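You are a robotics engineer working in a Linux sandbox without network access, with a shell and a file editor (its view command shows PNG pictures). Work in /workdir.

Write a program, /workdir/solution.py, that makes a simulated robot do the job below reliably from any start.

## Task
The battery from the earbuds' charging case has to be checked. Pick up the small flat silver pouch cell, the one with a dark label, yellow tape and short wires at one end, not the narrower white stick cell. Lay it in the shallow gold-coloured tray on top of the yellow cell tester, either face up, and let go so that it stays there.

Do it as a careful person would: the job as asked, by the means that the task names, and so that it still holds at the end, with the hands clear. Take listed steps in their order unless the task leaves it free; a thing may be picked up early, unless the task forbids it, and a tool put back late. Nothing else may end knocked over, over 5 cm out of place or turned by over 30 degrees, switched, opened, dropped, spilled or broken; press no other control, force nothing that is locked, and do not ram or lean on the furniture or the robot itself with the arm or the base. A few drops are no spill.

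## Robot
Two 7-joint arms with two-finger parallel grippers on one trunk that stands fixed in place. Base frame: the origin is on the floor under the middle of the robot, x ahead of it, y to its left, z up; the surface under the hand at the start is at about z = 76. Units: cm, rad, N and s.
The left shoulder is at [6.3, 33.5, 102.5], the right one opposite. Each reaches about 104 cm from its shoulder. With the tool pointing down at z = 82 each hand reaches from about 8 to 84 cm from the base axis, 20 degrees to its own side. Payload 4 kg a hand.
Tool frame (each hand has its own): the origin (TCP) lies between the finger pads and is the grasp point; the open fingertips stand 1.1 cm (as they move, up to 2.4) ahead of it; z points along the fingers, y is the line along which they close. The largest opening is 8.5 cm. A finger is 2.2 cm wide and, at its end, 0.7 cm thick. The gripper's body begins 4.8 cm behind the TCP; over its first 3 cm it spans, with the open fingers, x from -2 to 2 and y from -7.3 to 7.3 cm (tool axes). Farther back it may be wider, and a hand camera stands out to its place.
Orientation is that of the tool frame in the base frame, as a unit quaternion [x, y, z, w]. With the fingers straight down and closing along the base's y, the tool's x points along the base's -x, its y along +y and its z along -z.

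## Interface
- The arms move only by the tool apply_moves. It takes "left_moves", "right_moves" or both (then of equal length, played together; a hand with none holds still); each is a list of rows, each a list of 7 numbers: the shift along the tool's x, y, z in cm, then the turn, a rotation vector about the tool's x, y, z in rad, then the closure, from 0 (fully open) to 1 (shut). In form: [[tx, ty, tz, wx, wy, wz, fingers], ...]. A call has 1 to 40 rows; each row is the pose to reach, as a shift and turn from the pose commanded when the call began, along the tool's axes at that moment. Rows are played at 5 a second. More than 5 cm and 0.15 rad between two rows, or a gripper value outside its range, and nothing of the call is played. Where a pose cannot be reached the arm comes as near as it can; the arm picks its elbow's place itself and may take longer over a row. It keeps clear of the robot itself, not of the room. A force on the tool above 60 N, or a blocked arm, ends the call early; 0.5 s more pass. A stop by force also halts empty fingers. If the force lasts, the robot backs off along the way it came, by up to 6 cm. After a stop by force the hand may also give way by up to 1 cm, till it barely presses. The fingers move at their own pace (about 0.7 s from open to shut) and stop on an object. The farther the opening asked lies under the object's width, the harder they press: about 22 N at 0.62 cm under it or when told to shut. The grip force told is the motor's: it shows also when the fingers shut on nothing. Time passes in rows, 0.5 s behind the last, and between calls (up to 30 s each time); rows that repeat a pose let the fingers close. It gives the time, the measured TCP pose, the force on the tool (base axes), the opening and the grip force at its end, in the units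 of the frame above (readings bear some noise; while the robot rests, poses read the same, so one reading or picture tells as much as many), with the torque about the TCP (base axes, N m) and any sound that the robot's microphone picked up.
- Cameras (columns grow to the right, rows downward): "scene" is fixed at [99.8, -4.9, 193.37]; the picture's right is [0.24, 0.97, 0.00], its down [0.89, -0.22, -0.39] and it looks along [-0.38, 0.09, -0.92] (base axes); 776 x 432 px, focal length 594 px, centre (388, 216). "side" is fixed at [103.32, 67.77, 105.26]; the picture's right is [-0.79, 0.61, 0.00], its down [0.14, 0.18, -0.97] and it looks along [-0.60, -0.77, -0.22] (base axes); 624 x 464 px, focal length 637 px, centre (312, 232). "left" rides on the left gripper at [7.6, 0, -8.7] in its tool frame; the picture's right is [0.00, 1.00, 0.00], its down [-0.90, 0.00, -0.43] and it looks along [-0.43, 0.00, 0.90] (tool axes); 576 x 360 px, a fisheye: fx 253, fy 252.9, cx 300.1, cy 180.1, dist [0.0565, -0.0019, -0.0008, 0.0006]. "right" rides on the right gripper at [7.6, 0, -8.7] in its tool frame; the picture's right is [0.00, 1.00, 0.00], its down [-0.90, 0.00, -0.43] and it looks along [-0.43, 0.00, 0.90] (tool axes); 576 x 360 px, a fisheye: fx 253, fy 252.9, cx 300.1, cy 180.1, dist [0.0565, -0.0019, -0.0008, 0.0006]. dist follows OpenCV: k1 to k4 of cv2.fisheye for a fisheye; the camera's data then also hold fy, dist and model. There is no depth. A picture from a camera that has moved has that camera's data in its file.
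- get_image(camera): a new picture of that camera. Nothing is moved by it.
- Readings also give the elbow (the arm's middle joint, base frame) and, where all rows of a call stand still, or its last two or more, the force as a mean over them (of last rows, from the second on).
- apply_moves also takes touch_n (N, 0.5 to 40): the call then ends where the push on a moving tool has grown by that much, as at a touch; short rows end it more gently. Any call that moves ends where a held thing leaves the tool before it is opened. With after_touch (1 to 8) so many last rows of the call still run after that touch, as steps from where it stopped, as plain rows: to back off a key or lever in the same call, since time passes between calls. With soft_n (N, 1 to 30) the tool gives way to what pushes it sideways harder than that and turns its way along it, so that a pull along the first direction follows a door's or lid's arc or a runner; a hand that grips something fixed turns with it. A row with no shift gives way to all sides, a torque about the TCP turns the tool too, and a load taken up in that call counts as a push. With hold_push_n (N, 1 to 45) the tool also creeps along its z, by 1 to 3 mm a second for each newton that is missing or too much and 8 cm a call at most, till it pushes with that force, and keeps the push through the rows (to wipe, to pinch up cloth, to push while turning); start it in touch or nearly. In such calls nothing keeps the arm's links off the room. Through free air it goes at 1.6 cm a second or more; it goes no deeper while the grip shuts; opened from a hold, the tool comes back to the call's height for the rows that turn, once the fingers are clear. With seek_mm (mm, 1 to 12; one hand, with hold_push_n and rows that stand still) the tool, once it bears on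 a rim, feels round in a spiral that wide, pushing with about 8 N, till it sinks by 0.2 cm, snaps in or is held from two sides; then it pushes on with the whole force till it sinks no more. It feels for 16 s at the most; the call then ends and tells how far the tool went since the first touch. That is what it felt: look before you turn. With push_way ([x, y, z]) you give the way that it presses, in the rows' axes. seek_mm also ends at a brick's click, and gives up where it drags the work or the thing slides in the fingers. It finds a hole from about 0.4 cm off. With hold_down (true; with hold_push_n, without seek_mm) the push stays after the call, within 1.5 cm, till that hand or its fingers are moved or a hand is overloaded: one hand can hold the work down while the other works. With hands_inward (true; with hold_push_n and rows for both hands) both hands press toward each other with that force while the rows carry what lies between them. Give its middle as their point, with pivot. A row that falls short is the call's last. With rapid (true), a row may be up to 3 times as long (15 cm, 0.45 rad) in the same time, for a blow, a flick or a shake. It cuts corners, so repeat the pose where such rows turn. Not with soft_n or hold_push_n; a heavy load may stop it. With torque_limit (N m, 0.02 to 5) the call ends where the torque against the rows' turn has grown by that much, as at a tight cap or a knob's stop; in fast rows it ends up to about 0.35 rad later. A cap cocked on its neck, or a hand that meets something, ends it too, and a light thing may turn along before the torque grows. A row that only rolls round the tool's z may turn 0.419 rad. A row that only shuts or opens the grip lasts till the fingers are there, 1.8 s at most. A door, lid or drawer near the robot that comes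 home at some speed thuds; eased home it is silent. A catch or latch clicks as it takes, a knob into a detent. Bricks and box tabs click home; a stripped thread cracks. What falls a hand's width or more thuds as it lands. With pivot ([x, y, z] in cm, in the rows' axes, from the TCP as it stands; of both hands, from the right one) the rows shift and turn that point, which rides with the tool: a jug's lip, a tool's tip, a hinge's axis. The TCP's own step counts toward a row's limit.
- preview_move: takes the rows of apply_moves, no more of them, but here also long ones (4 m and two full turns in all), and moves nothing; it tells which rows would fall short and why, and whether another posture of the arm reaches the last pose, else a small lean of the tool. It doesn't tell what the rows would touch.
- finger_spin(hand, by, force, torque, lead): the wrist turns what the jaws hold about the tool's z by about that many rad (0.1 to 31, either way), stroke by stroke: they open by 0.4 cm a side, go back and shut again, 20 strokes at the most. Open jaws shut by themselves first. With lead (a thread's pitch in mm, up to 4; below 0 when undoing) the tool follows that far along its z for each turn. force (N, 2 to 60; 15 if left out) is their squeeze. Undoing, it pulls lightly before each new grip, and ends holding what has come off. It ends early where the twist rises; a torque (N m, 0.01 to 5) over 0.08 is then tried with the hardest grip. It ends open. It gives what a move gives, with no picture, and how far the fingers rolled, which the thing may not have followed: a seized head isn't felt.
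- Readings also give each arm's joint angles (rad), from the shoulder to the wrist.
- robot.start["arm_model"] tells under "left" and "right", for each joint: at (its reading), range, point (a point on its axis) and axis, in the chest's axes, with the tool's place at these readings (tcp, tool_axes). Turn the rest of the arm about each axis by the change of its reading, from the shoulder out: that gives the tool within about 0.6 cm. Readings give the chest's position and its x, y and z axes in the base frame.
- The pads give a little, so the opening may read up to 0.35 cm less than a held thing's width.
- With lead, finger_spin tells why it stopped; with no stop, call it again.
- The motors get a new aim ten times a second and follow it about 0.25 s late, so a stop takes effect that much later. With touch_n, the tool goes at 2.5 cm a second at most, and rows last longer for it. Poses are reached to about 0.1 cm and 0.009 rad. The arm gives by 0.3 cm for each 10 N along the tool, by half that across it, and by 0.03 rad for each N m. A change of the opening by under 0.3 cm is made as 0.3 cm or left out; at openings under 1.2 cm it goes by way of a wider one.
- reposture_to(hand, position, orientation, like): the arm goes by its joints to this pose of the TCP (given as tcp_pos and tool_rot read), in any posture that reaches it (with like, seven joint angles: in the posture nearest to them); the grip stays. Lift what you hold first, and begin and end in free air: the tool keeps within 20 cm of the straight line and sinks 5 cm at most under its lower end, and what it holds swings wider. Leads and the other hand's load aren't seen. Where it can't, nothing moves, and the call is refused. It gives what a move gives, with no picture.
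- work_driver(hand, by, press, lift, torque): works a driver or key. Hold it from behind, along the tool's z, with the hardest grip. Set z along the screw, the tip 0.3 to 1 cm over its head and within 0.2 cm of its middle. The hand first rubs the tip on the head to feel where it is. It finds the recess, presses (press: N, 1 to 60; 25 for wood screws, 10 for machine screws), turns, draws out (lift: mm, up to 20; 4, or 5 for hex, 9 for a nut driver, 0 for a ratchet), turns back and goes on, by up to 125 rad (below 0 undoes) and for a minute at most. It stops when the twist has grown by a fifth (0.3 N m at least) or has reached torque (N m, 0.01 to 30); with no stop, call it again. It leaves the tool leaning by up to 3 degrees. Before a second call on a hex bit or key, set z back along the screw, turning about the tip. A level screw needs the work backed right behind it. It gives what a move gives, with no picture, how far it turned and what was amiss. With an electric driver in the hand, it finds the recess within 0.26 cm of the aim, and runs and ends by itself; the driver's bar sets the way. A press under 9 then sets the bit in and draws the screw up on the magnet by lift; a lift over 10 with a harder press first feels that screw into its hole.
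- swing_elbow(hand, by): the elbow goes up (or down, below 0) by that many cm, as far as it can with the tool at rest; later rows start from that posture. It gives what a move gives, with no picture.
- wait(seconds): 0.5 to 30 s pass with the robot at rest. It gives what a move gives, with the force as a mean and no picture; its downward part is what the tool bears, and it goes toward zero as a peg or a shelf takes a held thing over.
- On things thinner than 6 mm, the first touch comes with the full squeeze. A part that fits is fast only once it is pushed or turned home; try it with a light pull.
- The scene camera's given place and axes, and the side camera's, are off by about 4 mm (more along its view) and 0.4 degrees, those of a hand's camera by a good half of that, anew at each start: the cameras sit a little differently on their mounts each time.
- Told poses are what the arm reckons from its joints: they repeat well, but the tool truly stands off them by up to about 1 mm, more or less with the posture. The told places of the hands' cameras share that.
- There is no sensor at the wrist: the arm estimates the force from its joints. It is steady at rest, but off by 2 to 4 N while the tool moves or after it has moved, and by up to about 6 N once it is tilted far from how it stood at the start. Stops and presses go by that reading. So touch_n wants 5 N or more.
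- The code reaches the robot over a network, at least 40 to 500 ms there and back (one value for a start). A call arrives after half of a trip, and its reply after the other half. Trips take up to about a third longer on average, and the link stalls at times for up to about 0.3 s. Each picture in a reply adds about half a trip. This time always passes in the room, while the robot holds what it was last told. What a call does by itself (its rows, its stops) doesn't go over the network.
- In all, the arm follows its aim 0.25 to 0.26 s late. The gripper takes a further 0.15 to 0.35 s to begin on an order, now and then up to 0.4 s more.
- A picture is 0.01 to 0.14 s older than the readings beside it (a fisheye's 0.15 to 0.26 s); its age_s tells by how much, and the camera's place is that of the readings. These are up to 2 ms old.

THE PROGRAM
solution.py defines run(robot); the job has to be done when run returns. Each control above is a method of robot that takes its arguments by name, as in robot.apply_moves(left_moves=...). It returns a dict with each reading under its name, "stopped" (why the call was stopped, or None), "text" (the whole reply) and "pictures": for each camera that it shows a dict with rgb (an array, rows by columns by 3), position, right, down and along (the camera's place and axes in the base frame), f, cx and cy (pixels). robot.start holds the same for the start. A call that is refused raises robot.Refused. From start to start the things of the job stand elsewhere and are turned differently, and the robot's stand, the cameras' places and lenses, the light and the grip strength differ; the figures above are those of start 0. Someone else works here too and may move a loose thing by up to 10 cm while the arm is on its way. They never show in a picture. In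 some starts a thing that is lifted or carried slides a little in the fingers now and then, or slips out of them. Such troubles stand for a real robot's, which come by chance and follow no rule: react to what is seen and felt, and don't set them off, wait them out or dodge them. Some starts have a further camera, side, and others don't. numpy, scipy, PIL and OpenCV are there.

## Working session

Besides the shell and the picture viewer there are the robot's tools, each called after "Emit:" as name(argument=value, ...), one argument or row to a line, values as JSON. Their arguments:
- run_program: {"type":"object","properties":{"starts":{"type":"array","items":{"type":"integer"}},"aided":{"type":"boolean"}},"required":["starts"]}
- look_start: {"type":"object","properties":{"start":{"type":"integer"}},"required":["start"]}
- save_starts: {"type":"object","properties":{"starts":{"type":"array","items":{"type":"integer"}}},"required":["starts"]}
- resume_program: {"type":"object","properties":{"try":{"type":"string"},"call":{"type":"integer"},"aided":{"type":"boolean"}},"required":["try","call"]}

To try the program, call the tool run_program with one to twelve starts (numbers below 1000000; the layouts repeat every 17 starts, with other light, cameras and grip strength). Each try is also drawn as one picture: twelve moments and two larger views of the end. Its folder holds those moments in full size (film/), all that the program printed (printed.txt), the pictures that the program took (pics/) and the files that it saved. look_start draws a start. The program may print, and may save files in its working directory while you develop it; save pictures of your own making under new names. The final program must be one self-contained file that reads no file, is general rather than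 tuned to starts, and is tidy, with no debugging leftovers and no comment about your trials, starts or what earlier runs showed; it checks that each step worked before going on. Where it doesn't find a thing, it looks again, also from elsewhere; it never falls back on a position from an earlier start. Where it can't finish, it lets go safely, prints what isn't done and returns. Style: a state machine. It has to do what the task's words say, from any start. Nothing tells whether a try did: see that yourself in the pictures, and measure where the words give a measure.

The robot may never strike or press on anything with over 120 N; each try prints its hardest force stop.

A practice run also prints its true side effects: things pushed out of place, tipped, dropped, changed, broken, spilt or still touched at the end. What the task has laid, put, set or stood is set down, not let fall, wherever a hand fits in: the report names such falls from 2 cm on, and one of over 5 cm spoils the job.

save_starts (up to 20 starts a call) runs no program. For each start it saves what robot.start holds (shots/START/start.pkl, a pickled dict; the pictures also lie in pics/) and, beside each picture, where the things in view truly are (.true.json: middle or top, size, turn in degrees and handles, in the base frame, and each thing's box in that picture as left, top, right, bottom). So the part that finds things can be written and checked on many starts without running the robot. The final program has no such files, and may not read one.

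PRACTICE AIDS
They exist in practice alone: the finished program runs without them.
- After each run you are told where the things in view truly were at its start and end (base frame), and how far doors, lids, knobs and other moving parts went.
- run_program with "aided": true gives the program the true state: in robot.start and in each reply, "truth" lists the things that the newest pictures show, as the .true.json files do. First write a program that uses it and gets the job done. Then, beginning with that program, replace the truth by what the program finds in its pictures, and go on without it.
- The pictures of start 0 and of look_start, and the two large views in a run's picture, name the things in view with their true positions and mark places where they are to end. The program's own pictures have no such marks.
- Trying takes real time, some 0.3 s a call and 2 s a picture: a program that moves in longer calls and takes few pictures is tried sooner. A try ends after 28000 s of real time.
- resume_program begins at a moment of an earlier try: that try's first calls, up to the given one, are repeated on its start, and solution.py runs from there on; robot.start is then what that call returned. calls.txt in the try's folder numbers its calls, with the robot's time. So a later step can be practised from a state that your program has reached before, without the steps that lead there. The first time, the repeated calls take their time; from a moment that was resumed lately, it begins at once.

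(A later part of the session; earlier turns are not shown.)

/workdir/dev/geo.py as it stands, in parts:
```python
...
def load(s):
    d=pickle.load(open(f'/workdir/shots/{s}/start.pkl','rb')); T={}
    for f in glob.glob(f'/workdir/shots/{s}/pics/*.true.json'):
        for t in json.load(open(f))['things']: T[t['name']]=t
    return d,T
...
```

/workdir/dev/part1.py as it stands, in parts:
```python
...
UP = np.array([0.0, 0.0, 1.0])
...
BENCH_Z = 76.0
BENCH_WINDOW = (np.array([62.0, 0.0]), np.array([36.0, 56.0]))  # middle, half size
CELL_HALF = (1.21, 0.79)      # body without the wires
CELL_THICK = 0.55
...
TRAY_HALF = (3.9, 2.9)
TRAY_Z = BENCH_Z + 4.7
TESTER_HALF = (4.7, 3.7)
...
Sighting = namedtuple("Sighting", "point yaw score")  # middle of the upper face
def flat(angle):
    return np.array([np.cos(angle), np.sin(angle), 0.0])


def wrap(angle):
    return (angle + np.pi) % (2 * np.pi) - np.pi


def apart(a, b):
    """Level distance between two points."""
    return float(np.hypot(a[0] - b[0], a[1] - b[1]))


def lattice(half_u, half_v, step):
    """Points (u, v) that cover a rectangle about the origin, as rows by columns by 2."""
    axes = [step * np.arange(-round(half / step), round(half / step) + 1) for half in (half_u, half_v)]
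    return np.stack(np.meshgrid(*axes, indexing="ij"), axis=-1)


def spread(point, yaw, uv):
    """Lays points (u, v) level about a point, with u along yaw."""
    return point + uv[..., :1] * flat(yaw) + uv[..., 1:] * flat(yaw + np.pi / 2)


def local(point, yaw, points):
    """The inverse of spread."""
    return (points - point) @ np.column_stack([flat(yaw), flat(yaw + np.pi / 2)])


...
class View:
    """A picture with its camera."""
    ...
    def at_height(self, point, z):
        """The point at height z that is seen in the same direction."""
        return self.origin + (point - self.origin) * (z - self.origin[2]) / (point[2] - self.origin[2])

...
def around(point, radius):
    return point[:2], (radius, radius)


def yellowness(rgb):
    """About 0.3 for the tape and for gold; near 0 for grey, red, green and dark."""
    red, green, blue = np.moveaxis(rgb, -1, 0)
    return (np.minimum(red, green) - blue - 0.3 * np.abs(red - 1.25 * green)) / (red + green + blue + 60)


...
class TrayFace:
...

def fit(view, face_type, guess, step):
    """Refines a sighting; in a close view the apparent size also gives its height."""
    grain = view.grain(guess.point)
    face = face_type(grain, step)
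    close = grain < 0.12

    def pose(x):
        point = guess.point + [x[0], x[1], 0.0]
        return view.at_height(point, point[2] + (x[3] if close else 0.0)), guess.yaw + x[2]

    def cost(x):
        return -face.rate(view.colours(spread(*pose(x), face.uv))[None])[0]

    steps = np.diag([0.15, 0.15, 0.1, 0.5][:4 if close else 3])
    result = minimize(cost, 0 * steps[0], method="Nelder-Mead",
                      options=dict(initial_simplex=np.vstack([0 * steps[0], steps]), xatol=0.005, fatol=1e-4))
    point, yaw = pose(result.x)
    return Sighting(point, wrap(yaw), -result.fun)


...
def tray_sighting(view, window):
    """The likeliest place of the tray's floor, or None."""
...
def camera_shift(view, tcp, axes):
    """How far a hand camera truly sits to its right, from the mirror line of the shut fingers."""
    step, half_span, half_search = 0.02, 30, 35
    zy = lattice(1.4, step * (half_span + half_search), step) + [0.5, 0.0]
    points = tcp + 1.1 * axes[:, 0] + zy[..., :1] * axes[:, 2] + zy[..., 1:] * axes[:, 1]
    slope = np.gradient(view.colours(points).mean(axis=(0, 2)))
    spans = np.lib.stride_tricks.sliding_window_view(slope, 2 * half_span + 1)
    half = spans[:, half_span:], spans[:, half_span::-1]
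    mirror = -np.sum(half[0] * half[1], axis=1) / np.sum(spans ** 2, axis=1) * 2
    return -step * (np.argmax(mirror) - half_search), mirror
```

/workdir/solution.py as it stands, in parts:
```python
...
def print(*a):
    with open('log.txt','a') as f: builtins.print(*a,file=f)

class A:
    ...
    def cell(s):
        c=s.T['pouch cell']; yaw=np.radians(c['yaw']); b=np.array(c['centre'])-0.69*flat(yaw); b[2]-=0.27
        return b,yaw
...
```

```bash
cd /workdir/dev; python3 - <<'E'
s=open('part1.py').read()
s=s.replace('''def fit(view, face_type, guess, step):
    """Refines a sighting; in a close view the apparent size also gives its height."""
    grain = view.grain(guess.point)
    face = face_type(grain, step)
    close = grain < 0.12
''','''def fit(view, face_type, guess, step):
    """Refines a sighting; in a close view of the cell, its apparent size also gives its height."""
    grain = view.grain(guess.point)
    face = face_type(grain, step)
    close = face_type is CellFace and grain < 0.12
''')
s=s.replace('''    half = spans[:, half_span:], spans[:, half_span::-1]
    mirror = -np.sum(half[0] * half[1], axis=1) / np.sum(spans ** 2, axis=1) * 2
    return -step * (np.argmax(mirror) - half_search), mirror
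''','''    mirror = -np.sum(spans * spans[:, ::-1], axis=1) / (np.sum(spans ** 2, axis=1) + 1e-6)
    return -step * (np.argmax(mirror) - half_search) if mirror.max() > 0.75 else None


def clutter(colours, step):
    """Which pixels of a plan show something other than bare bench or mat."""
    red, green, blue = np.moveaxis(colours, -1, 0)
    light = colours.mean(axis=-1)
    grey = (np.ptp(colours, axis=-1) < 0.25 * light + 6) & (light > 3)
    bench = grey & (light < 1.9 * np.median(light[grey] if grey.any() else light))
    mat = red > 1.2 * np.maximum(green, blue)
    mat &= yellowness(colours) < 0.08
    smooth = cv2.medianBlur(colours.astype(np.uint8), int(0.8 / step) * 2 + 1).astype(np.float32)
    thin = np.abs(colours - smooth).max(axis=-1) > 0.2 * smooth.max(axis=-1) + 12
    return thin | ~(bench | mat)


class ClutterMap:
    """Where a view shows things standing in the way, leaving out the cell itself."""

    def __init__(self, view, window, z, step, cell=None):
        points, colours = view.plan(window, z, step)
        if cell is not None:
            outside = (np.abs(local(view.at_height(cell.point, z), cell.yaw, points)) - CELL_HALF).max(axis=-1)
            colours[outside < 0.25] = np.median(colours[(outside >= 0.25) & (outside < 0.6)], axis=0)
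        self.taken = clutter(colours, step).astype(np.float32)
        self.corner, self.step = points[0, 0, :2], step

    def share(self, points):
        """The share of a grid of points that is not clear."""
        index = ((points[..., :2] - self.corner) / self.step).astype(np.float32)
        return float(cv2.remap(self.taken, index[..., 1], index[..., 0], cv2.INTER_LINEAR, borderValue=1).mean())
''')
open('part1.py','w').write(s)
E
cat > part2.py <<'E'


# ---------------------------------------------------------------- moving

TOE = np.array([-1.1, 0.0, 2.4])   # in the tool frame, with the fingers nearly shut
FULL_OPENING = 8.5
FINGER_THICK = 0.7
HAND_OUTLINE = np.array([[side_x * x, side_y * y, z]
                         for x, y, z in [(1.1, 0.0, 2.4), (1.1, 2.0, 2.4), (1.3, 2.8, -1.0), (1.5, 4.8, -3.0)]
                         for side_x in (-1, 1) for side_y in (-1, 1)])
TILT = np.radians(25)
MAX_TILT = np.radians(42)
TRAVEL_Z = BENCH_Z + 12.0
TOUCH_N = 6.0
GUARD_N = 12.0

Attitude = namedtuple("Attitude", "heading tilt lean")  # where the fingers point, how far forward, how far aside


class Setback(Exception):
    """A step did not work out."""


def tool_axes(attitude):
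    heading, tilt, lean = attitude
    return Rotation.from_euler("ZXY", [heading, lean, -tilt]).as_matrix() * [1, -1, -1]


class Arm:
    """One arm, moved by its toe and attitude."""

    def __init__(self, robot, name, readings):
        self.robot, self.name, self.readings = robot, name, readings
        self.side = 1 if name == "left" else -1
        model = robot.start["arm_model"][name]
        shoulder, elbow, wrist = np.array(model["point"])[[1, 3, 5]]
        self.shoulder = shoulder + robot.start["chest position"]
        self.tool_length = np.linalg.norm(wrist - model["tcp"])
        self.span = np.linalg.norm(elbow - shoulder) + np.linalg.norm(wrist - elbow)
        # The heading is counted from the middle of the wrist's roll, so that no turn runs into its stop.
        self.heading = np.arctan2(*(wrist - elbow)[1::-1]) + np.sign(model["axis"][6][2]) * model["at"][6]
        self.closure = float(np.clip(1 - self.width / FULL_OPENING, 0, 1))
        self.camera_shift = None

    @property
    def tcp(self):
        return np.array(self.readings[self.name + "_tcp_pos"], float)

    @property
    def axes(self):
        return Rotation.from_quat(self.readings[self.name + "_tool_rot"]).as_matrix()

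    @property
    def toe(self):
        return self.tcp + self.axes @ TOE

    @property
    def attitude(self):
        heading, lean, pitch = Rotation.from_matrix(self.axes * [1, -1, -1]).as_euler("ZXY")
        return Attitude(self.heading + wrap(heading - self.heading), -pitch, lean)

    @property
    def width(self):
        return self.readings[self.name + "_grip_width"]

    @property
    def holds_cell(self):
        return self.closure == 1 and abs(self.width - 2 * CELL_HALF[1]) < 0.3

    def bearing(self, point):
        return float(np.arctan2(point[1] - self.shoulder[1], point[0] - self.shoulder[0]))

    def slack(self, toe, attitude):
        """How far the arm is from being fully stretched in a pose."""
        wrist = toe - tool_axes(attitude) @ (TOE + [0, 0, self.tool_length])
        return self.span - np.linalg.norm(wrist - self.shoulder)

    def facing(self, toe):
        """The attitude that points away from the shoulder with just the tilt needed to reach; None if too far."""
        attitudes = (Attitude(self.bearing(toe), tilt, 0.0) for tilt in np.arange(TILT, MAX_TILT, 0.01))
        return next((attitude for attitude in attitudes if self.slack(toe, attitude) > 2.0), None)

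    def play(self, poses, **options):
        """Plays a list of (toe, attitude) as one call; tells whether it ran to its end."""
        tcp, axes, rows = self.tcp, self.axes, []
        for toe, attitude in poses:
            aim = tool_axes(attitude)
            turn = Rotation.from_matrix(axes.T @ aim).as_rotvec()
            rows.append([*(axes.T @ (toe - aim @ TOE - tcp)).tolist(), *turn.tolist(), self.closure])
        reply = self.robot.apply_moves(**{self.name + "_moves": rows}, **options)
        self.readings.update(reply)
        self.heading = poses[-1][1].heading
        return not reply["stopped"]

    def glide(self, toe, attitude=None, step=3.0, **options):
        """Moves the toe in a straight line; tells whether nothing stopped it."""
        start, turned_from = self.toe, np.array(self.attitude)
        turn = np.zeros(3) if attitude is None else np.array(attitude) - turned_from
        count = int(np.ceil(max(np.linalg.norm(toe - start) / step, np.abs(turn).sum() / 0.12, 1)))
        poses = [(start + (toe - start) * k / count, Attitude(*(turned_from + turn * k / count)))
                 for k in range(1, count + 1)]
        per_call = 14 if np.abs(turn).sum() > 1.6 else 40
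        return all(self.play(poses[k:k + per_call], **options) for k in range(0, count, per_call))

    def go(self, toe, attitude=None, **options):
        """Moves the toe to a place and makes sure that it got there, with its load."""
        loaded = self.holds_cell
        for _ in range(2):
            self.glide(toe, attitude, **options)
            if loaded and not self.holds_cell:
                raise Setback("the cell slipped out of the fingers")
            if np.linalg.norm(self.toe - toe) < 0.5:
                return
        raise Setback(f"the {self.name} hand did not get where it was sent")

    def rise(self, z=TRAVEL_Z):
        """Goes up, and inward too where the arm would else be stretched."""
        toe = self.toe
        if toe[2] < z - 0.5:
            toe[2] = z
            self.go(toe - max(0.0, 1.0 - self.slack(toe, self.attitude)) * flat(self.bearing(toe)))

    def feel_down(self, toe, attitude, firm_below):
        """Sinks toward a point till it touches, and tells whether it did. A stop above firm_below has to repeat."""
        stop = np.inf
        for _ in range(5):
            if self.glide(toe, attitude, step=0.15, touch_n=TOUCH_N):
                return False
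            previous, stop = stop, self.toe[2]
            if stop < firm_below or previous - stop < 0.12:
                break
        return True

    def set_opening(self, opening):
        """Sets the opening that later moves ask for."""
        self.closure = 1.0 - opening / FULL_OPENING

    def work_fingers(self, opening):
        self.set_opening(opening)
        row = [0.0] * 6 + [self.closure]
        self.readings.update(self.robot.apply_moves(**{self.name + "_moves": [row] * 3}))

    def park(self):
        self.rise()
        self.go(np.array([42.0, self.side * 40.0, BENCH_Z + 23]))

    def look(self):
        """A picture from the hand camera; shut fingers in it show how the camera sits."""
        picture = self.robot.get_image(camera=self.name)["pictures"][self.name]
        if self.camera_shift is None and self.width < 0.1:
            self.camera_shift = camera_shift(View(picture), self.tcp, self.axes)
        return View(picture, self.camera_shift or 0.0)


# ---------------------------------------------------------------- planning

HOVER = 6.5         # height of the toe over the cell's ground before it sinks
CARRY_Z = BENCH_Z + 4.0
OVER_TRAY_Z = TRAY_Z + 1.7

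Grasp = namedtuple("Grasp", "arm attitude offset opening")  # offset: of the toe from the cell, ahead and aside


def ground_under(cell):
    """The point of the surface under the cell's middle."""
    z = cell.point[2] - CELL_THICK
    return np.array([*cell.point[:2], BENCH_Z + 0.1 if z < BENCH_Z + 0.9 else z])


def toe_for(grasp, cell):
    """The pose of the toe that takes a cell, as last seen, with a grasp."""
    heading = grasp.attitude.heading + wrap(2 * (cell.yaw - grasp.attitude.heading)) / 2
    return spread(ground_under(cell), heading, grasp.offset), grasp.attitude._replace(heading=heading)


def meets_tester(toe, attitude, tray):
    outline = toe + (HAND_OUTLINE - TOE) @ tool_axes(attitude).T
    over = (np.abs(local(tray.point, tray.yaw, outline)) < TESTER_HALF).all(axis=-1)
    return bool(np.any(over & (outline[:, 2] < TRAY_Z - 1.0)))


def crowding(toe, heading, opening, things):
    """How much lies where the fingers come down; their ends slope, so the toe counts most."""
    share = 0.0
    for side in (-1, 1):
        aside = side * (opening + FINGER_THICK) / 2
        share += things.share(spread(toe, heading, lattice(0.6, 0.4, 0.1) + [0.3, aside]))
        share += things.share(spread(toe, heading, lattice(1.4, 0.7, 0.1) + [0.5, aside])) * 0.5
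    return share


def choose_grasp(arms, cell, tray, things, failed):
    """The best grasp across the cell's width by a hand that also reaches the tray, or None."""
    ground, options = ground_under(cell), []
    fits = [(2.4, 0.0), (2.4, 0.2), (2.4, -0.2), (2.15, 0.0), (2.15, 0.1), (2.15, -0.1)]
    for rank, arm in enumerate(arms):
        at_tray = arm.facing(tray.point + 3 * UP)
        if at_tray is None:
            continue
        bearing = arm.bearing(ground)
        for end, tilt, lean in product((0, np.pi), np.radians([15, 25, 33]), (0, 0.04, -0.04, 0.08, -0.08)):
            attitude = Attitude(bearing + wrap(cell.yaw + end - bearing), tilt, lean)
            swing = abs(attitude.heading - bearing)
            if swing > 1.9 or min(arm.slack(ground + z * UP, attitude) for z in (0, HOVER)) < 1.2:
                continue
            pose_cost = 2 * rank + 0.3 * swing + 3 * abs(tilt - TILT) + 10 * abs(lean)
            for ahead, (opening, aside) in product((-0.3, -0.7, 0.1, 0.5), fits):
                grasp = Grasp(arm, attitude, np.array([ahead, aside]), opening)
                toe = spread(ground, attitude.heading, grasp.offset)
                if meets_tester(toe, attitude, tray):
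                    continue
                cost = (pose_cost + 0.4 * abs(ahead + 0.3) + 0.7 * abs(aside) + 0.5 * (2.4 - opening)
                        + 4 * crowding(toe, attitude.heading, opening, things)
                        + sum(np.exp(-apart(toe, place) / 0.6) + np.exp(-apart(toe, place) / 3.0) * 0.5
                              for place, heading in failed if abs(wrap(heading - attitude.heading)) < 0.5))
                options.append((cost, grasp))
    return min(options, key=lambda option: option[0], default=(0, None))[1]


def choose_route(start, end, tray, things):
    """Waypoints for carrying: low and over bare bench, where a cell that slips comes to no harm."""
    options = []
    for detour in np.arange(0.0, 21.0, 3.0):
        x = min(start[0], end[0]) - detour
        corners = np.array([start, [x, 0.8 * start[1] + 0.2 * end[1], 0], [x, 0.1 * start[1] + 0.9 * end[1], 0], end])
        corners[:, 2] = CARRY_Z
        cost, nearest = 0.0, np.inf
        for a, b in zip(corners, corners[1:]):
            length, heading = apart(a, b), np.arctan2(*(b - a)[1::-1])
            strip = spread((a + b) / 2, heading, lattice(length / 2, 3.5, 0.5))
            cost += length * (1 + 15 * things.share(strip))
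            nearest = min(nearest, np.linalg.norm(local(tray.point, 0.0, strip), axis=-1).min())
        if nearest > np.hypot(*TESTER_HALF) + 1.0:
            options.append((cost, list(corners)))
    return min(options, key=lambda option: option[0], default=(0, []))[1]


def lies_in_tray(cell, tray):
    outline = np.array([[-1, -1], [-1, 1], [1, -1], [1, 1], [1.8, 0]]) * CELL_HALF
    inside = np.abs(local(tray.point, tray.yaw, spread(cell.point, cell.yaw, outline))) < np.add(TRAY_HALF, 0.15)
    return bool(inside.all()) and abs(cell.point[2] - TRAY_Z - CELL_THICK) < 1.2


# ---------------------------------------------------------------- the job

CELL_LIKELY, CELL_SURE, CELL_TRACKED = 0.42, 0.55, 0.4   # scores: from afar, close up, and where it is expected
TRAY_LIKELY, TRAY_SURE = 0.27, 0.33
CELL_HEIGHTS = (BENCH_Z + 0.1 + CELL_THICK, BENCH_Z + 2.5, TRAY_Z + CELL_THICK)
LOOKOUTS = [("left", 52, 24), ("left", 58, 8), ("left", 58, 34), ("right", 56, -8), ("right", 56, -28),
            ("left", 42, 8)]
MAX_STATES = 120


class Job:
    """The state machine: each state does its step, checks it and returns the next state."""

    def __init__(self, robot):
        self.robot = robot
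        readings = dict(robot.start)
        self.arms = {name: Arm(robot, name, readings) for name in ("left", "right")}
        self.arm = None          # the arm at work; the other one is parked
        self.cell = self.tray = self.grasp = self.things = None
        self.lookouts = list(LOOKOUTS)
        self.ruled_out = []      # places that looked like the cell from afar, but not close up
        self.failed = []         # (toe, heading) of grasps that did not work
        self.trouble = "no step came to an end"

    def run(self):
        state = self.search
        for _ in range(MAX_STATES):
            try:
                state = state()
            except (Setback, self.robot.Refused) as setback:
                self.trouble = str(setback)
                print("Setback:", self.trouble)
                state = self.recover
            if state is None:
                return
        self.give_up()

    def use(self, arm):
        """Makes an arm the one at work: the other one is parked, and this one has its camera on the far side."""
        if arm is self.arm:
            return
        for other in self.arms.values():
            if other is not arm:
                other.park()
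        self.arm = arm
        ready = np.array([50.0, arm.side * 27.0, BENCH_Z + 20])
        arm.rise()
        arm.go(ready)
        arm.go(ready, arm.facing(ready))

    def fixed_view(self, camera):
        return View(self.robot.get_image(camera=camera)["pictures"][camera])

    def views(self):
        """New pictures, one camera after the other, the most telling first."""
        cameras = self.robot.start["pictures"]
        if "scene" in cameras:
            yield self.fixed_view("scene")
        yield self.arm.look()
        if "side" in cameras:
            yield self.fixed_view("side")

    def track(self, radius=1.0):
        """Measures the cell anew with the hand camera; tells whether it is still in its place."""
        sightings = cell_sightings(self.arm.look(), around(self.cell.point, 3.5), [self.cell.point[2]])
        if not sightings or sightings[0].score < CELL_TRACKED:
            return False
        before, self.cell = self.cell, sightings[0]
        self.cell.point[2] = before.point[2]
        return apart(before.point, self.cell.point) < radius and abs(wrap(before.yaw - self.cell.yaw)) < 0.2

    def find_tray(self, view, window, least):
        sighting = tray_sighting(view, window)
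        if sighting is None or sighting.score < least:
            return False
        self.tray = sighting
        return True

    def fail_grasp(self, reason):
        toe, attitude = toe_for(self.grasp, self.cell)
        self.failed.append((toe, attitude.heading))
        return Setback(reason)

    # States.

    def search(self):
        """Takes a hand camera to the next lookout."""
        if not self.lookouts:
            self.trouble = "the tray was not found" if self.tray is None else "the cell was not found within reach"
            return self.give_up
        name, x, y = self.lookouts.pop(0)
        self.use(self.arms[name])
        lookout = np.array([x, y, BENCH_Z + 18])
        self.arm.rise()
        self.arm.go(lookout, self.arm.facing(lookout))
        return self.survey

    def survey(self):
        """Finds the tray and the cell roughly."""
        cells, tray_seen = [], False
        for view in self.views():
            tray_seen = tray_seen or self.find_tray(view, BENCH_WINDOW, TRAY_LIKELY)
            sightings = cell_sightings(view, BENCH_WINDOW, CELL_HEIGHTS[:1])
            if self.tray is not None:
                sightings += cell_sightings(view, around(self.tray.point, 6), CELL_HEIGHTS[-1:])
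            cells += [s for s in sightings if s.score > CELL_LIKELY
                      and all(apart(s.point, place) > 2.0 for place in self.ruled_out)
                      and any(arm.facing(s.point + 3 * UP) for arm in self.arms.values())]
            if tray_seen and any(s.score > 0.65 for s in cells):
                break
        if not cells or self.tray is None:
            return self.search
        self.cell = max(cells, key=lambda s: s.score)
        return self.inspect

    def inspect(self):
        """Looks at the cell from above, makes sure of it and chooses the grasp."""
        place = self.cell.point
        others = [arm for arm in self.arms.values() if arm is not self.arm]
        self.use(next((arm for arm in [self.arm, *others] if arm.facing(place + 3 * UP)), self.arm))
        arm = self.arm
        lookout = np.array([*place[:2], max(TRAVEL_Z, place[2] + 9)]) - 5.0 * flat(arm.bearing(place))
        attitude = arm.facing(lookout)
        if attitude is not None:
            arm.rise()
            arm.set_opening(0.0)
            arm.go(lookout, attitude)
            view = arm.look()
            sightings = cell_sightings(view, around(place, 14), CELL_HEIGHTS)
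            if sightings and sightings[0].score > CELL_SURE:
                self.cell = sightings[0]
                return self.inspect if apart(self.cell.point, place) > 2.5 else lambda: self.plan(view)
        self.ruled_out.append(place)
        return self.stand_back

    def plan(self, view):
        """Chooses the grasp from a close view of the cell."""
        if apart(self.cell.point, self.tray.point) < 12:
            self.find_tray(view, around(self.tray.point, 14), TRAY_SURE)
        if lies_in_tray(self.cell, self.tray):
            return self.withdraw
        ground = ground_under(self.cell)
        self.cell = self.cell._replace(point=view.at_height(self.cell.point, ground[2] + CELL_THICK))
        near = ClutterMap(view, around(ground, 12), ground[2] + 0.2, 0.1, self.cell)
        arms = sorted(self.arms.values(), key=lambda arm: arm is not self.arm)
        self.grasp = choose_grasp(arms, self.cell, self.tray, near, self.failed)
        if self.grasp is None or len(self.failed) > 8:
            self.trouble = "the cell lies where neither hand can take it"
            return self.give_up
        if self.grasp.arm is not self.arm and not self.grasp.arm.camera_shift:
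            self.use(self.grasp.arm)
            return self.inspect
        return self.approach

    def stand_back(self):
        """Clears the view for a new survey."""
        self.arm.rise()
        back = self.arm.toe - 14 * flat(self.arm.bearing(self.arm.toe))
        back[0], back[2] = max(back[0], 42.0), BENCH_Z + 18
        self.arm.go(back, self.arm.facing(back))
        return self.survey

    def approach(self):
        """Brings the open fingers down on both sides of the cell, measuring it again on the way."""
        self.use(self.grasp.arm)
        arm = self.arm
        arm.set_opening(self.grasp.opening)
        for height, options in ((HOVER, {}), (1.0, dict(step=0.5, touch_n=GUARD_N))):
            toe, attitude = toe_for(self.grasp, self.cell)
            try:
                arm.go(toe + height * UP, attitude, **options)
            except Setback:
                raise self.fail_grasp("something is in the hand's way") from None
            if not self.track():
                print("The cell is no longer where it was.")
                return self.inspect
        return self.take

    def take(self):
        """Feels for the ground, shuts the fingers and lifts."""
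        arm = self.arm
        toe, attitude = toe_for(self.grasp, self.cell)
        on_bench = toe[2] < BENCH_Z + 0.5
        highest = toe[2] + (0.22 if on_bench else 0.7) + 1.9 * abs(attitude.lean)
        if not arm.feel_down(toe - (0.7 if on_bench else 1.5) * UP, attitude, highest):
            raise self.fail_grasp("the fingers felt no ground beside the cell")
        tries_here = sum(apart(toe, place) < 2.0 for place, _ in self.failed)
        if arm.toe[2] > highest and tries_here < 2:
            raise self.fail_grasp("a finger came down on something")
        arm.work_fingers(0.0)
        if not arm.holds_cell:
            arm.work_fingers(self.grasp.opening)
            raise self.fail_grasp("the fingers did not close on the cell")
        try:
            arm.go(np.array([*arm.toe[:2], max(CARRY_Z, arm.toe[2] + 1.7)]), step=1.0)
        except Setback:
            raise self.fail_grasp("the cell did not come up") from None
        self.ruled_out, self.lookouts = [], list(LOOKOUTS)
        return self.carry

    def carry(self):
        """Takes the cell to just before the tester."""
        arm, route = self.arm, []
        if "scene" in self.robot.start["pictures"]:
            view = self.fixed_view("scene")
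            self.find_tray(view, around(self.tray.point, 16), TRAY_SURE)
            self.things = ClutterMap(view, BENCH_WINDOW, BENCH_Z + 0.5, 0.25)
        attitude = self.tray_attitude()
        gate = self.tray.point - 12.5 * flat(attitude.heading)
        if self.things is not None and arm.toe[2] < CARRY_Z + 0.5:
            route = choose_route(arm.toe, gate, self.tray, self.things)
        for waypoint in route[1:]:
            arm.go(waypoint, attitude)
        return self.aim

    def tray_attitude(self):
        attitude = self.arm.facing(self.tray.point + 3 * UP)
        if attitude is None:
            raise Setback("the tray is out of reach")
        return attitude

    def aim(self):
        """Measures the tray with the hand camera, from a place where the fingers don't hide it."""
        arm = self.arm
        for back, z in ((8.5, OVER_TRAY_Z), (9.0, OVER_TRAY_Z + 3), (11.0, OVER_TRAY_Z + 8)):
            expected, attitude = self.tray.point, self.tray_attitude()
            lookout = np.array([*expected[:2], z]) - back * flat(attitude.heading)
            if apart(arm.toe, lookout) > 5:
                arm.rise(z)
            arm.go(lookout, attitude)
            if self.find_tray(arm.look(), around(expected, 16), TRAY_SURE):
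                return self.lay if apart(self.tray.point, expected) < 3 else self.aim
        if any(self.find_tray(view, BENCH_WINDOW, TRAY_LIKELY) for view in self.views()):
            return self.aim
        self.trouble = "the tray was not found again"
        return self.give_up

    def lay(self):
        """Sets the cell down in the middle of the tray and lets go."""
        arm, attitude = self.arm, self.tray_attitude()
        wires = 1.0 if abs(wrap(self.cell.yaw - self.grasp.attitude.heading)) < np.pi / 2 else -1.0
        toe = self.tray.point + (self.grasp.offset[0] - 0.4 * wires) * flat(attitude.heading)
        arm.go(np.array([*toe[:2], OVER_TRAY_Z]), attitude, step=2.0)
        touched = arm.feel_down(toe - 0.7 * UP, attitude, TRAY_Z + 0.3)
        if not arm.holds_cell:
            raise Setback("the cell slipped out of the fingers")
        if not touched or arm.toe[2] > TRAY_Z + 1.2:
            raise Setback("the tray's floor was not felt where it should be")
        arm.work_fingers(2.6)
        arm.go(arm.toe + 3 * UP, step=1.0)
        self.cell = Sighting(self.tray.point + CELL_THICK * UP, attitude.heading, 0.0)
        return self.inspect

    def withdraw(self):
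        """Takes the hand well clear, and checks once more that the cell has stayed."""
        arm = self.arm
        clear = arm.toe - 6 * flat(arm.bearing(arm.toe)) + 3 * UP
        arm.go(clear, arm.facing(clear))
        if not self.track(radius=1.5):
            return self.inspect
        clear = clear - 10 * flat(arm.bearing(clear)) + 4 * UP
        arm.go(clear, arm.facing(clear))
        print("Done: the pouch cell lies in the tester's tray.")
        return None

    def recover(self):
        """After a setback: gets the hand free, and goes on from what it holds."""
        arm = self.arm
        if arm is None or self.cell is None or self.tray is None:
            return self.search
        if arm.holds_cell:
            arm.glide(np.array([*arm.toe[:2], max(arm.toe[2], OVER_TRAY_Z)]))
            return self.aim
        if arm.closure == 1 and arm.width < 0.1 and self.grasp is not None:
            self.cell = self.cell._replace(point=np.array([*arm.toe[:2], CELL_HEIGHTS[0]]))
        arm.glide(arm.toe + 3 * UP, step=1.5)
        return self.inspect

    def give_up(self):
        """Sets down what the hand holds, takes it clear and tells what is not done."""
        arm = self.arm
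        try:
            if arm is not None and arm.holds_cell:
                arm.feel_down(np.array([*arm.toe[:2], BENCH_Z - 0.6]), None, BENCH_Z + 0.4)
                arm.work_fingers(2.6)
            if arm is not None:
                arm.rise()
        except (Setback, self.robot.Refused) as setback:
            print("Setback:", setback)
        print(f"Not done: the pouch cell was not seen lying in the tray, because {self.trouble}.")
        return None


def run(robot):
    Job(robot).run()
E
cat > hooks.py <<'E'


# ======== development hooks
import builtins, pickle
def _log(*a):
    with open('log.txt','a') as f: builtins.print(*a,file=f)
def _fmt(s): return None if s is None else (s.point.round(2).tolist(),round(np.degrees(s.yaw)),round(float(s.score),2))
def _wrap_state(name):
    f=getattr(Job,name)
    def g(self,*a):
        try: return f(self,*a)
        except Exception as e: _log('   EXC',repr(e)); raise
        finally:
            _log(name,'t',self.arm and self.arm.readings['t'],'cell',_fmt(self.cell),'tray',_fmt(self.tray) if name in('survey','carry','aim') else '',
                 (self.grasp.arm.name,np.degrees(self.grasp.attitude).round(),self.grasp.offset,self.grasp.opening,self.arm.camera_shift) if name=='plan' and self.grasp else '')
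    setattr(Job,name,g)
for _n in 'search survey inspect plan stand_back approach take carry aim lay withdraw recover give_up'.split(): _wrap_state(_n)
_play=Arm.play
def _p(self,poses,**o):
    r=_play(self,poses,**o)
    _log('     mv',self.name,len(poses),self.toe.round(2),'err',(self.toe-poses[-1][0]).round(2),np.degrees(self.attitude).round(),'w',self.width,(self.readings['stopped'] or '')[:110],self.readings[self.name+'_force'])
    return r
Arm.play=_p
_cs=cell_sightings
def cell_sightings(view,window,heights):
    r=_cs(view,window,heights); _log('     see',[_fmt(s) for s in r[:2]]); return r
E
cat > build.sh <<'E'
#!/bin/bash
cd /workdir/dev; cat part1.py part2.py "$@" > ../solution.py; python3 -c "import ast;ast.parse(open('../solution.py').read())"
E
chmod +x build.sh; ./build.sh hooks.py
```

```text
(no output)
```

Emit:
run_program(
  starts=[17,25],
)

```text
start 17: the program ran to its end; ended at 48 s after 32 calls; force stops 0; side effects: none; picture: runs/006_start17/film.png
truly, at the start (base frame, cm): pouch cell middle [64.5, 26.2, 76.4], turned 180.0 degrees; cell tester tray top [71.5, -8.0, 80.7], turned -90.0 degrees; blue charging case lid middle [61.4, 34.3, 77.4], turned to -0.0 degrees (shut 0.0, open 105.0); earbud charging case middle [63.8, 34.4, 77.4], turned 93.0 degrees; tweezer leaf middle [67.8, 32.7, 76.5], turned to 3.0 degrees (shut 0.0, open 3.0); tweezers middle [67.0, 32.5, 76.2], turned -152.0 degrees; rubber band middle [63.9, 52.0, 76.4]; rubber band middle [63.2, 53.5, 76.3]; earbud circuit board middle [74.1, 34.6, 77.3], turned 75.0 degrees; torn rubber mat middle [69.8, 29.7, 76.1], turned -90.0 degrees; opened earbud middle [73.6, 35.2, 76.7], turned 75.0 degrees; steel prying pick middle [69.5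, 28.2, 76.3], turned 1.0 degrees; earbud stem cover middle [81.7, 38.8, 85.1], turned 48.0 degrees; silicone ear tip middle [63.0, -16.0, 76.3], turned -98.0 degrees; cell test button middle [68.0, -10.9, 78.4], slid to -0.0 (shut 0.0, open 0.2); rubber mat middle [74.9, 51.1, 76.1], turned -90.0 degrees
truly, at the end (base frame, cm): pouch cell middle [71.5, -7.9, 81.0], turned 146.0 degrees; cell tester tray top [71.5, -8.0, 80.7], turned -90.0 degrees; cleaning brush middle [61.0, 8.1, 76.7], turned -88.0 degrees; precision screwdriver middle [64.6, 6.9, 76.4], turned 76.0 degrees; metal spudger middle [67.2, 6.4, 76.2], turned -102.0 degrees; cell test button middle [68.0, -10.9, 78.4], slid to -0.0 (shut 0.0, open 0.2); cell tester middle [71.5, -8.0, 78.6], turned -90.0 degrees; white earbud middle [73.2, 13.6, 76.7], turned 162.0 degrees; silicone ear tip middle [63.0, -16.0, 76.3], turned -98.0 degrees; silicone ear tip middle [72.6, 15.1, 76.5], turned 162.0 degrees; cleaning cloth middle [76.9, 5.4, 77.2], its own corners [[73.3, 11.9, 76.3], [72.8, 11.4, 76.9], [71.1, 10.9, 77.2], [73.3, 12.0, 78.0]], 28% lying open; pliers handle middle [71.5, 20.6, 76.5], turned to -0.0 degrees (shut 0.0, open 25.0); nipper pliers middle [75.7, 20.8, 76.8], turned -101.0 degrees; precision screwdriver middle [75.7, 17.5, 76.4], turned -171.0 degrees; white charging case lid middle [87.4, -3.4, 86.3], turned to -0.0 degrees (shut 0.0, open 105.0); charging circuit board middle [64.5, -25.5, 76.2], turned -104.0 degrees
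truly, parts that move: blue charging case lid turns from 0 (shut) to 105 (open) degrees: -0 at the start, -0 to -0 on the way, -0 at the end; tweezer leaf turns from 0 (shut) to 3 (open) degrees: 3 at the start, 3 to 3 on the way, 3 at the end; cell test button slides from 0 (shut) to 2 (open) mm: -0 at the start, -0 to -0 on the way, -0 at the end; pliers handle turns from 0 (shut) to 25 (open) degrees: -0 at the start, -0 to -0 on the way, -0 at the end; white charging case lid turns from 0 (shut) to 105 (open) degrees: -0 at the start, -0 to -0 on the way, -0 at the end
Done: the pouch cell lies in the tester's tray.

start 25: the program ran to its end; ended at 84 s after 48 calls; force stops 0; side effects: none; picture: runs/006_start25/film.png
truly, at the start (base frame, cm): pouch cell middle [77.4, 18.2, 76.4], turned -97.0 degrees; cell tester tray top [81.5, -13.0, 80.7], turned -90.0 degrees; silicone ear tip middle [73.0, -21.0, 76.3], turned -98.0 degrees; charging circuit board middle [74.5, -30.5, 76.2], turned -104.0 degrees; cell test button middle [78.0, -15.9, 78.4], slid to -0.0 (shut 0.0, open 0.2); cell tester middle [81.5, -13.0, 78.6], turned -90.0 degrees; braided usb plug middle [72.1, 58.3, 76.3], turned -6.0 degrees; cleaning brush middle [71.0, 3.1, 76.7], turned -88.0 degrees; charging circuit board middle [81.0, -31.5, 76.2], turned -82.0 degrees; precision screwdriver middle [74.6, 1.9, 76.4], turned 76.0 degrees; rubber band middle [74.7, 57.3, 76.1]; usb mains adapter middle [60.0, 47.1, 66.5], turned 180.0 degrees; braided usb cable middle [74.2, 58.5, 74.0]
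truly, at the end (base frame, cm): pouch cell middle [81.8, -13.3, 81.0], turned -32.0 degrees; cell tester tray top [81.5, -13.0, 80.7], turned -90.0 degrees; cleaning brush middle [71.0, 3.1, 76.7], turned -88.0 degrees; precision screwdriver middle [74.6, 1.9, 76.4], turned 76.0 degrees; metal spudger middle [77.2, 1.4, 76.2], turned -102.0 degrees; cell tester middle [81.5, -13.0, 78.6], turned -90.0 degrees; silicone ear tip middle [73.0, -21.0, 76.3], turned -98.0 degrees; white earbud middle [83.2, 8.6, 76.7], turned 162.0 degrees; silicone ear tip middle [82.6, 10.1, 76.5], turned 162.0 degrees; cleaning cloth middle [86.9, 0.4, 77.2], its own corners [[83.3, 6.9, 76.3], [82.8, 6.4, 76.9], [81.1, 5.9, 77.2], [83.3, 7.0, 78.0]], 28% lying open; pliers handle middle [81.5, 15.6, 76.5], turned to -0.0 degrees (shut 0.0, open 25.0); nipper pliers middle [85.7, 15.8, 76.8], turned -101.0 degrees; precision screwdriver middle [85.7, 12.5, 76.4], turned -171.0 degrees; white charging case lid middle [97.4, -8.4, 86.3], turned to -0.0 degrees (shut 0.0, open 105.0); steel prying pick middle [79.5, 23.2, 76.3], turned 1.0 degrees; charging circuit board middle [74.5, -30.5, 76.2], turned -104.0 degrees
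truly, parts that move: cell test button slides from 0 (shut) to 2 (open) mm: -0 at the start, -0 to -0 on the way, -0 at the end; blue charging case lid turns from 0 (shut) to 105 (open) degrees: -0 at the start, -0 to -0 on the way, -0 at the end; tweezer leaf turns from 0 (shut) to 3 (open) degrees: 3 at the start, 3 to 3 on the way, 3 at the end; pliers handle turns from 0 (shut) to 25 (open) degrees: -0 at the start, -0 to -0 on the way, -0 at the end; white charging case lid turns from 0 (shut) to 105 (open) degrees: -0 at the start, -0 to -0 on the way, -0 at the end
Setback: the cell slipped out of the fingers
Done: the pouch cell lies in the tester's tray.
```

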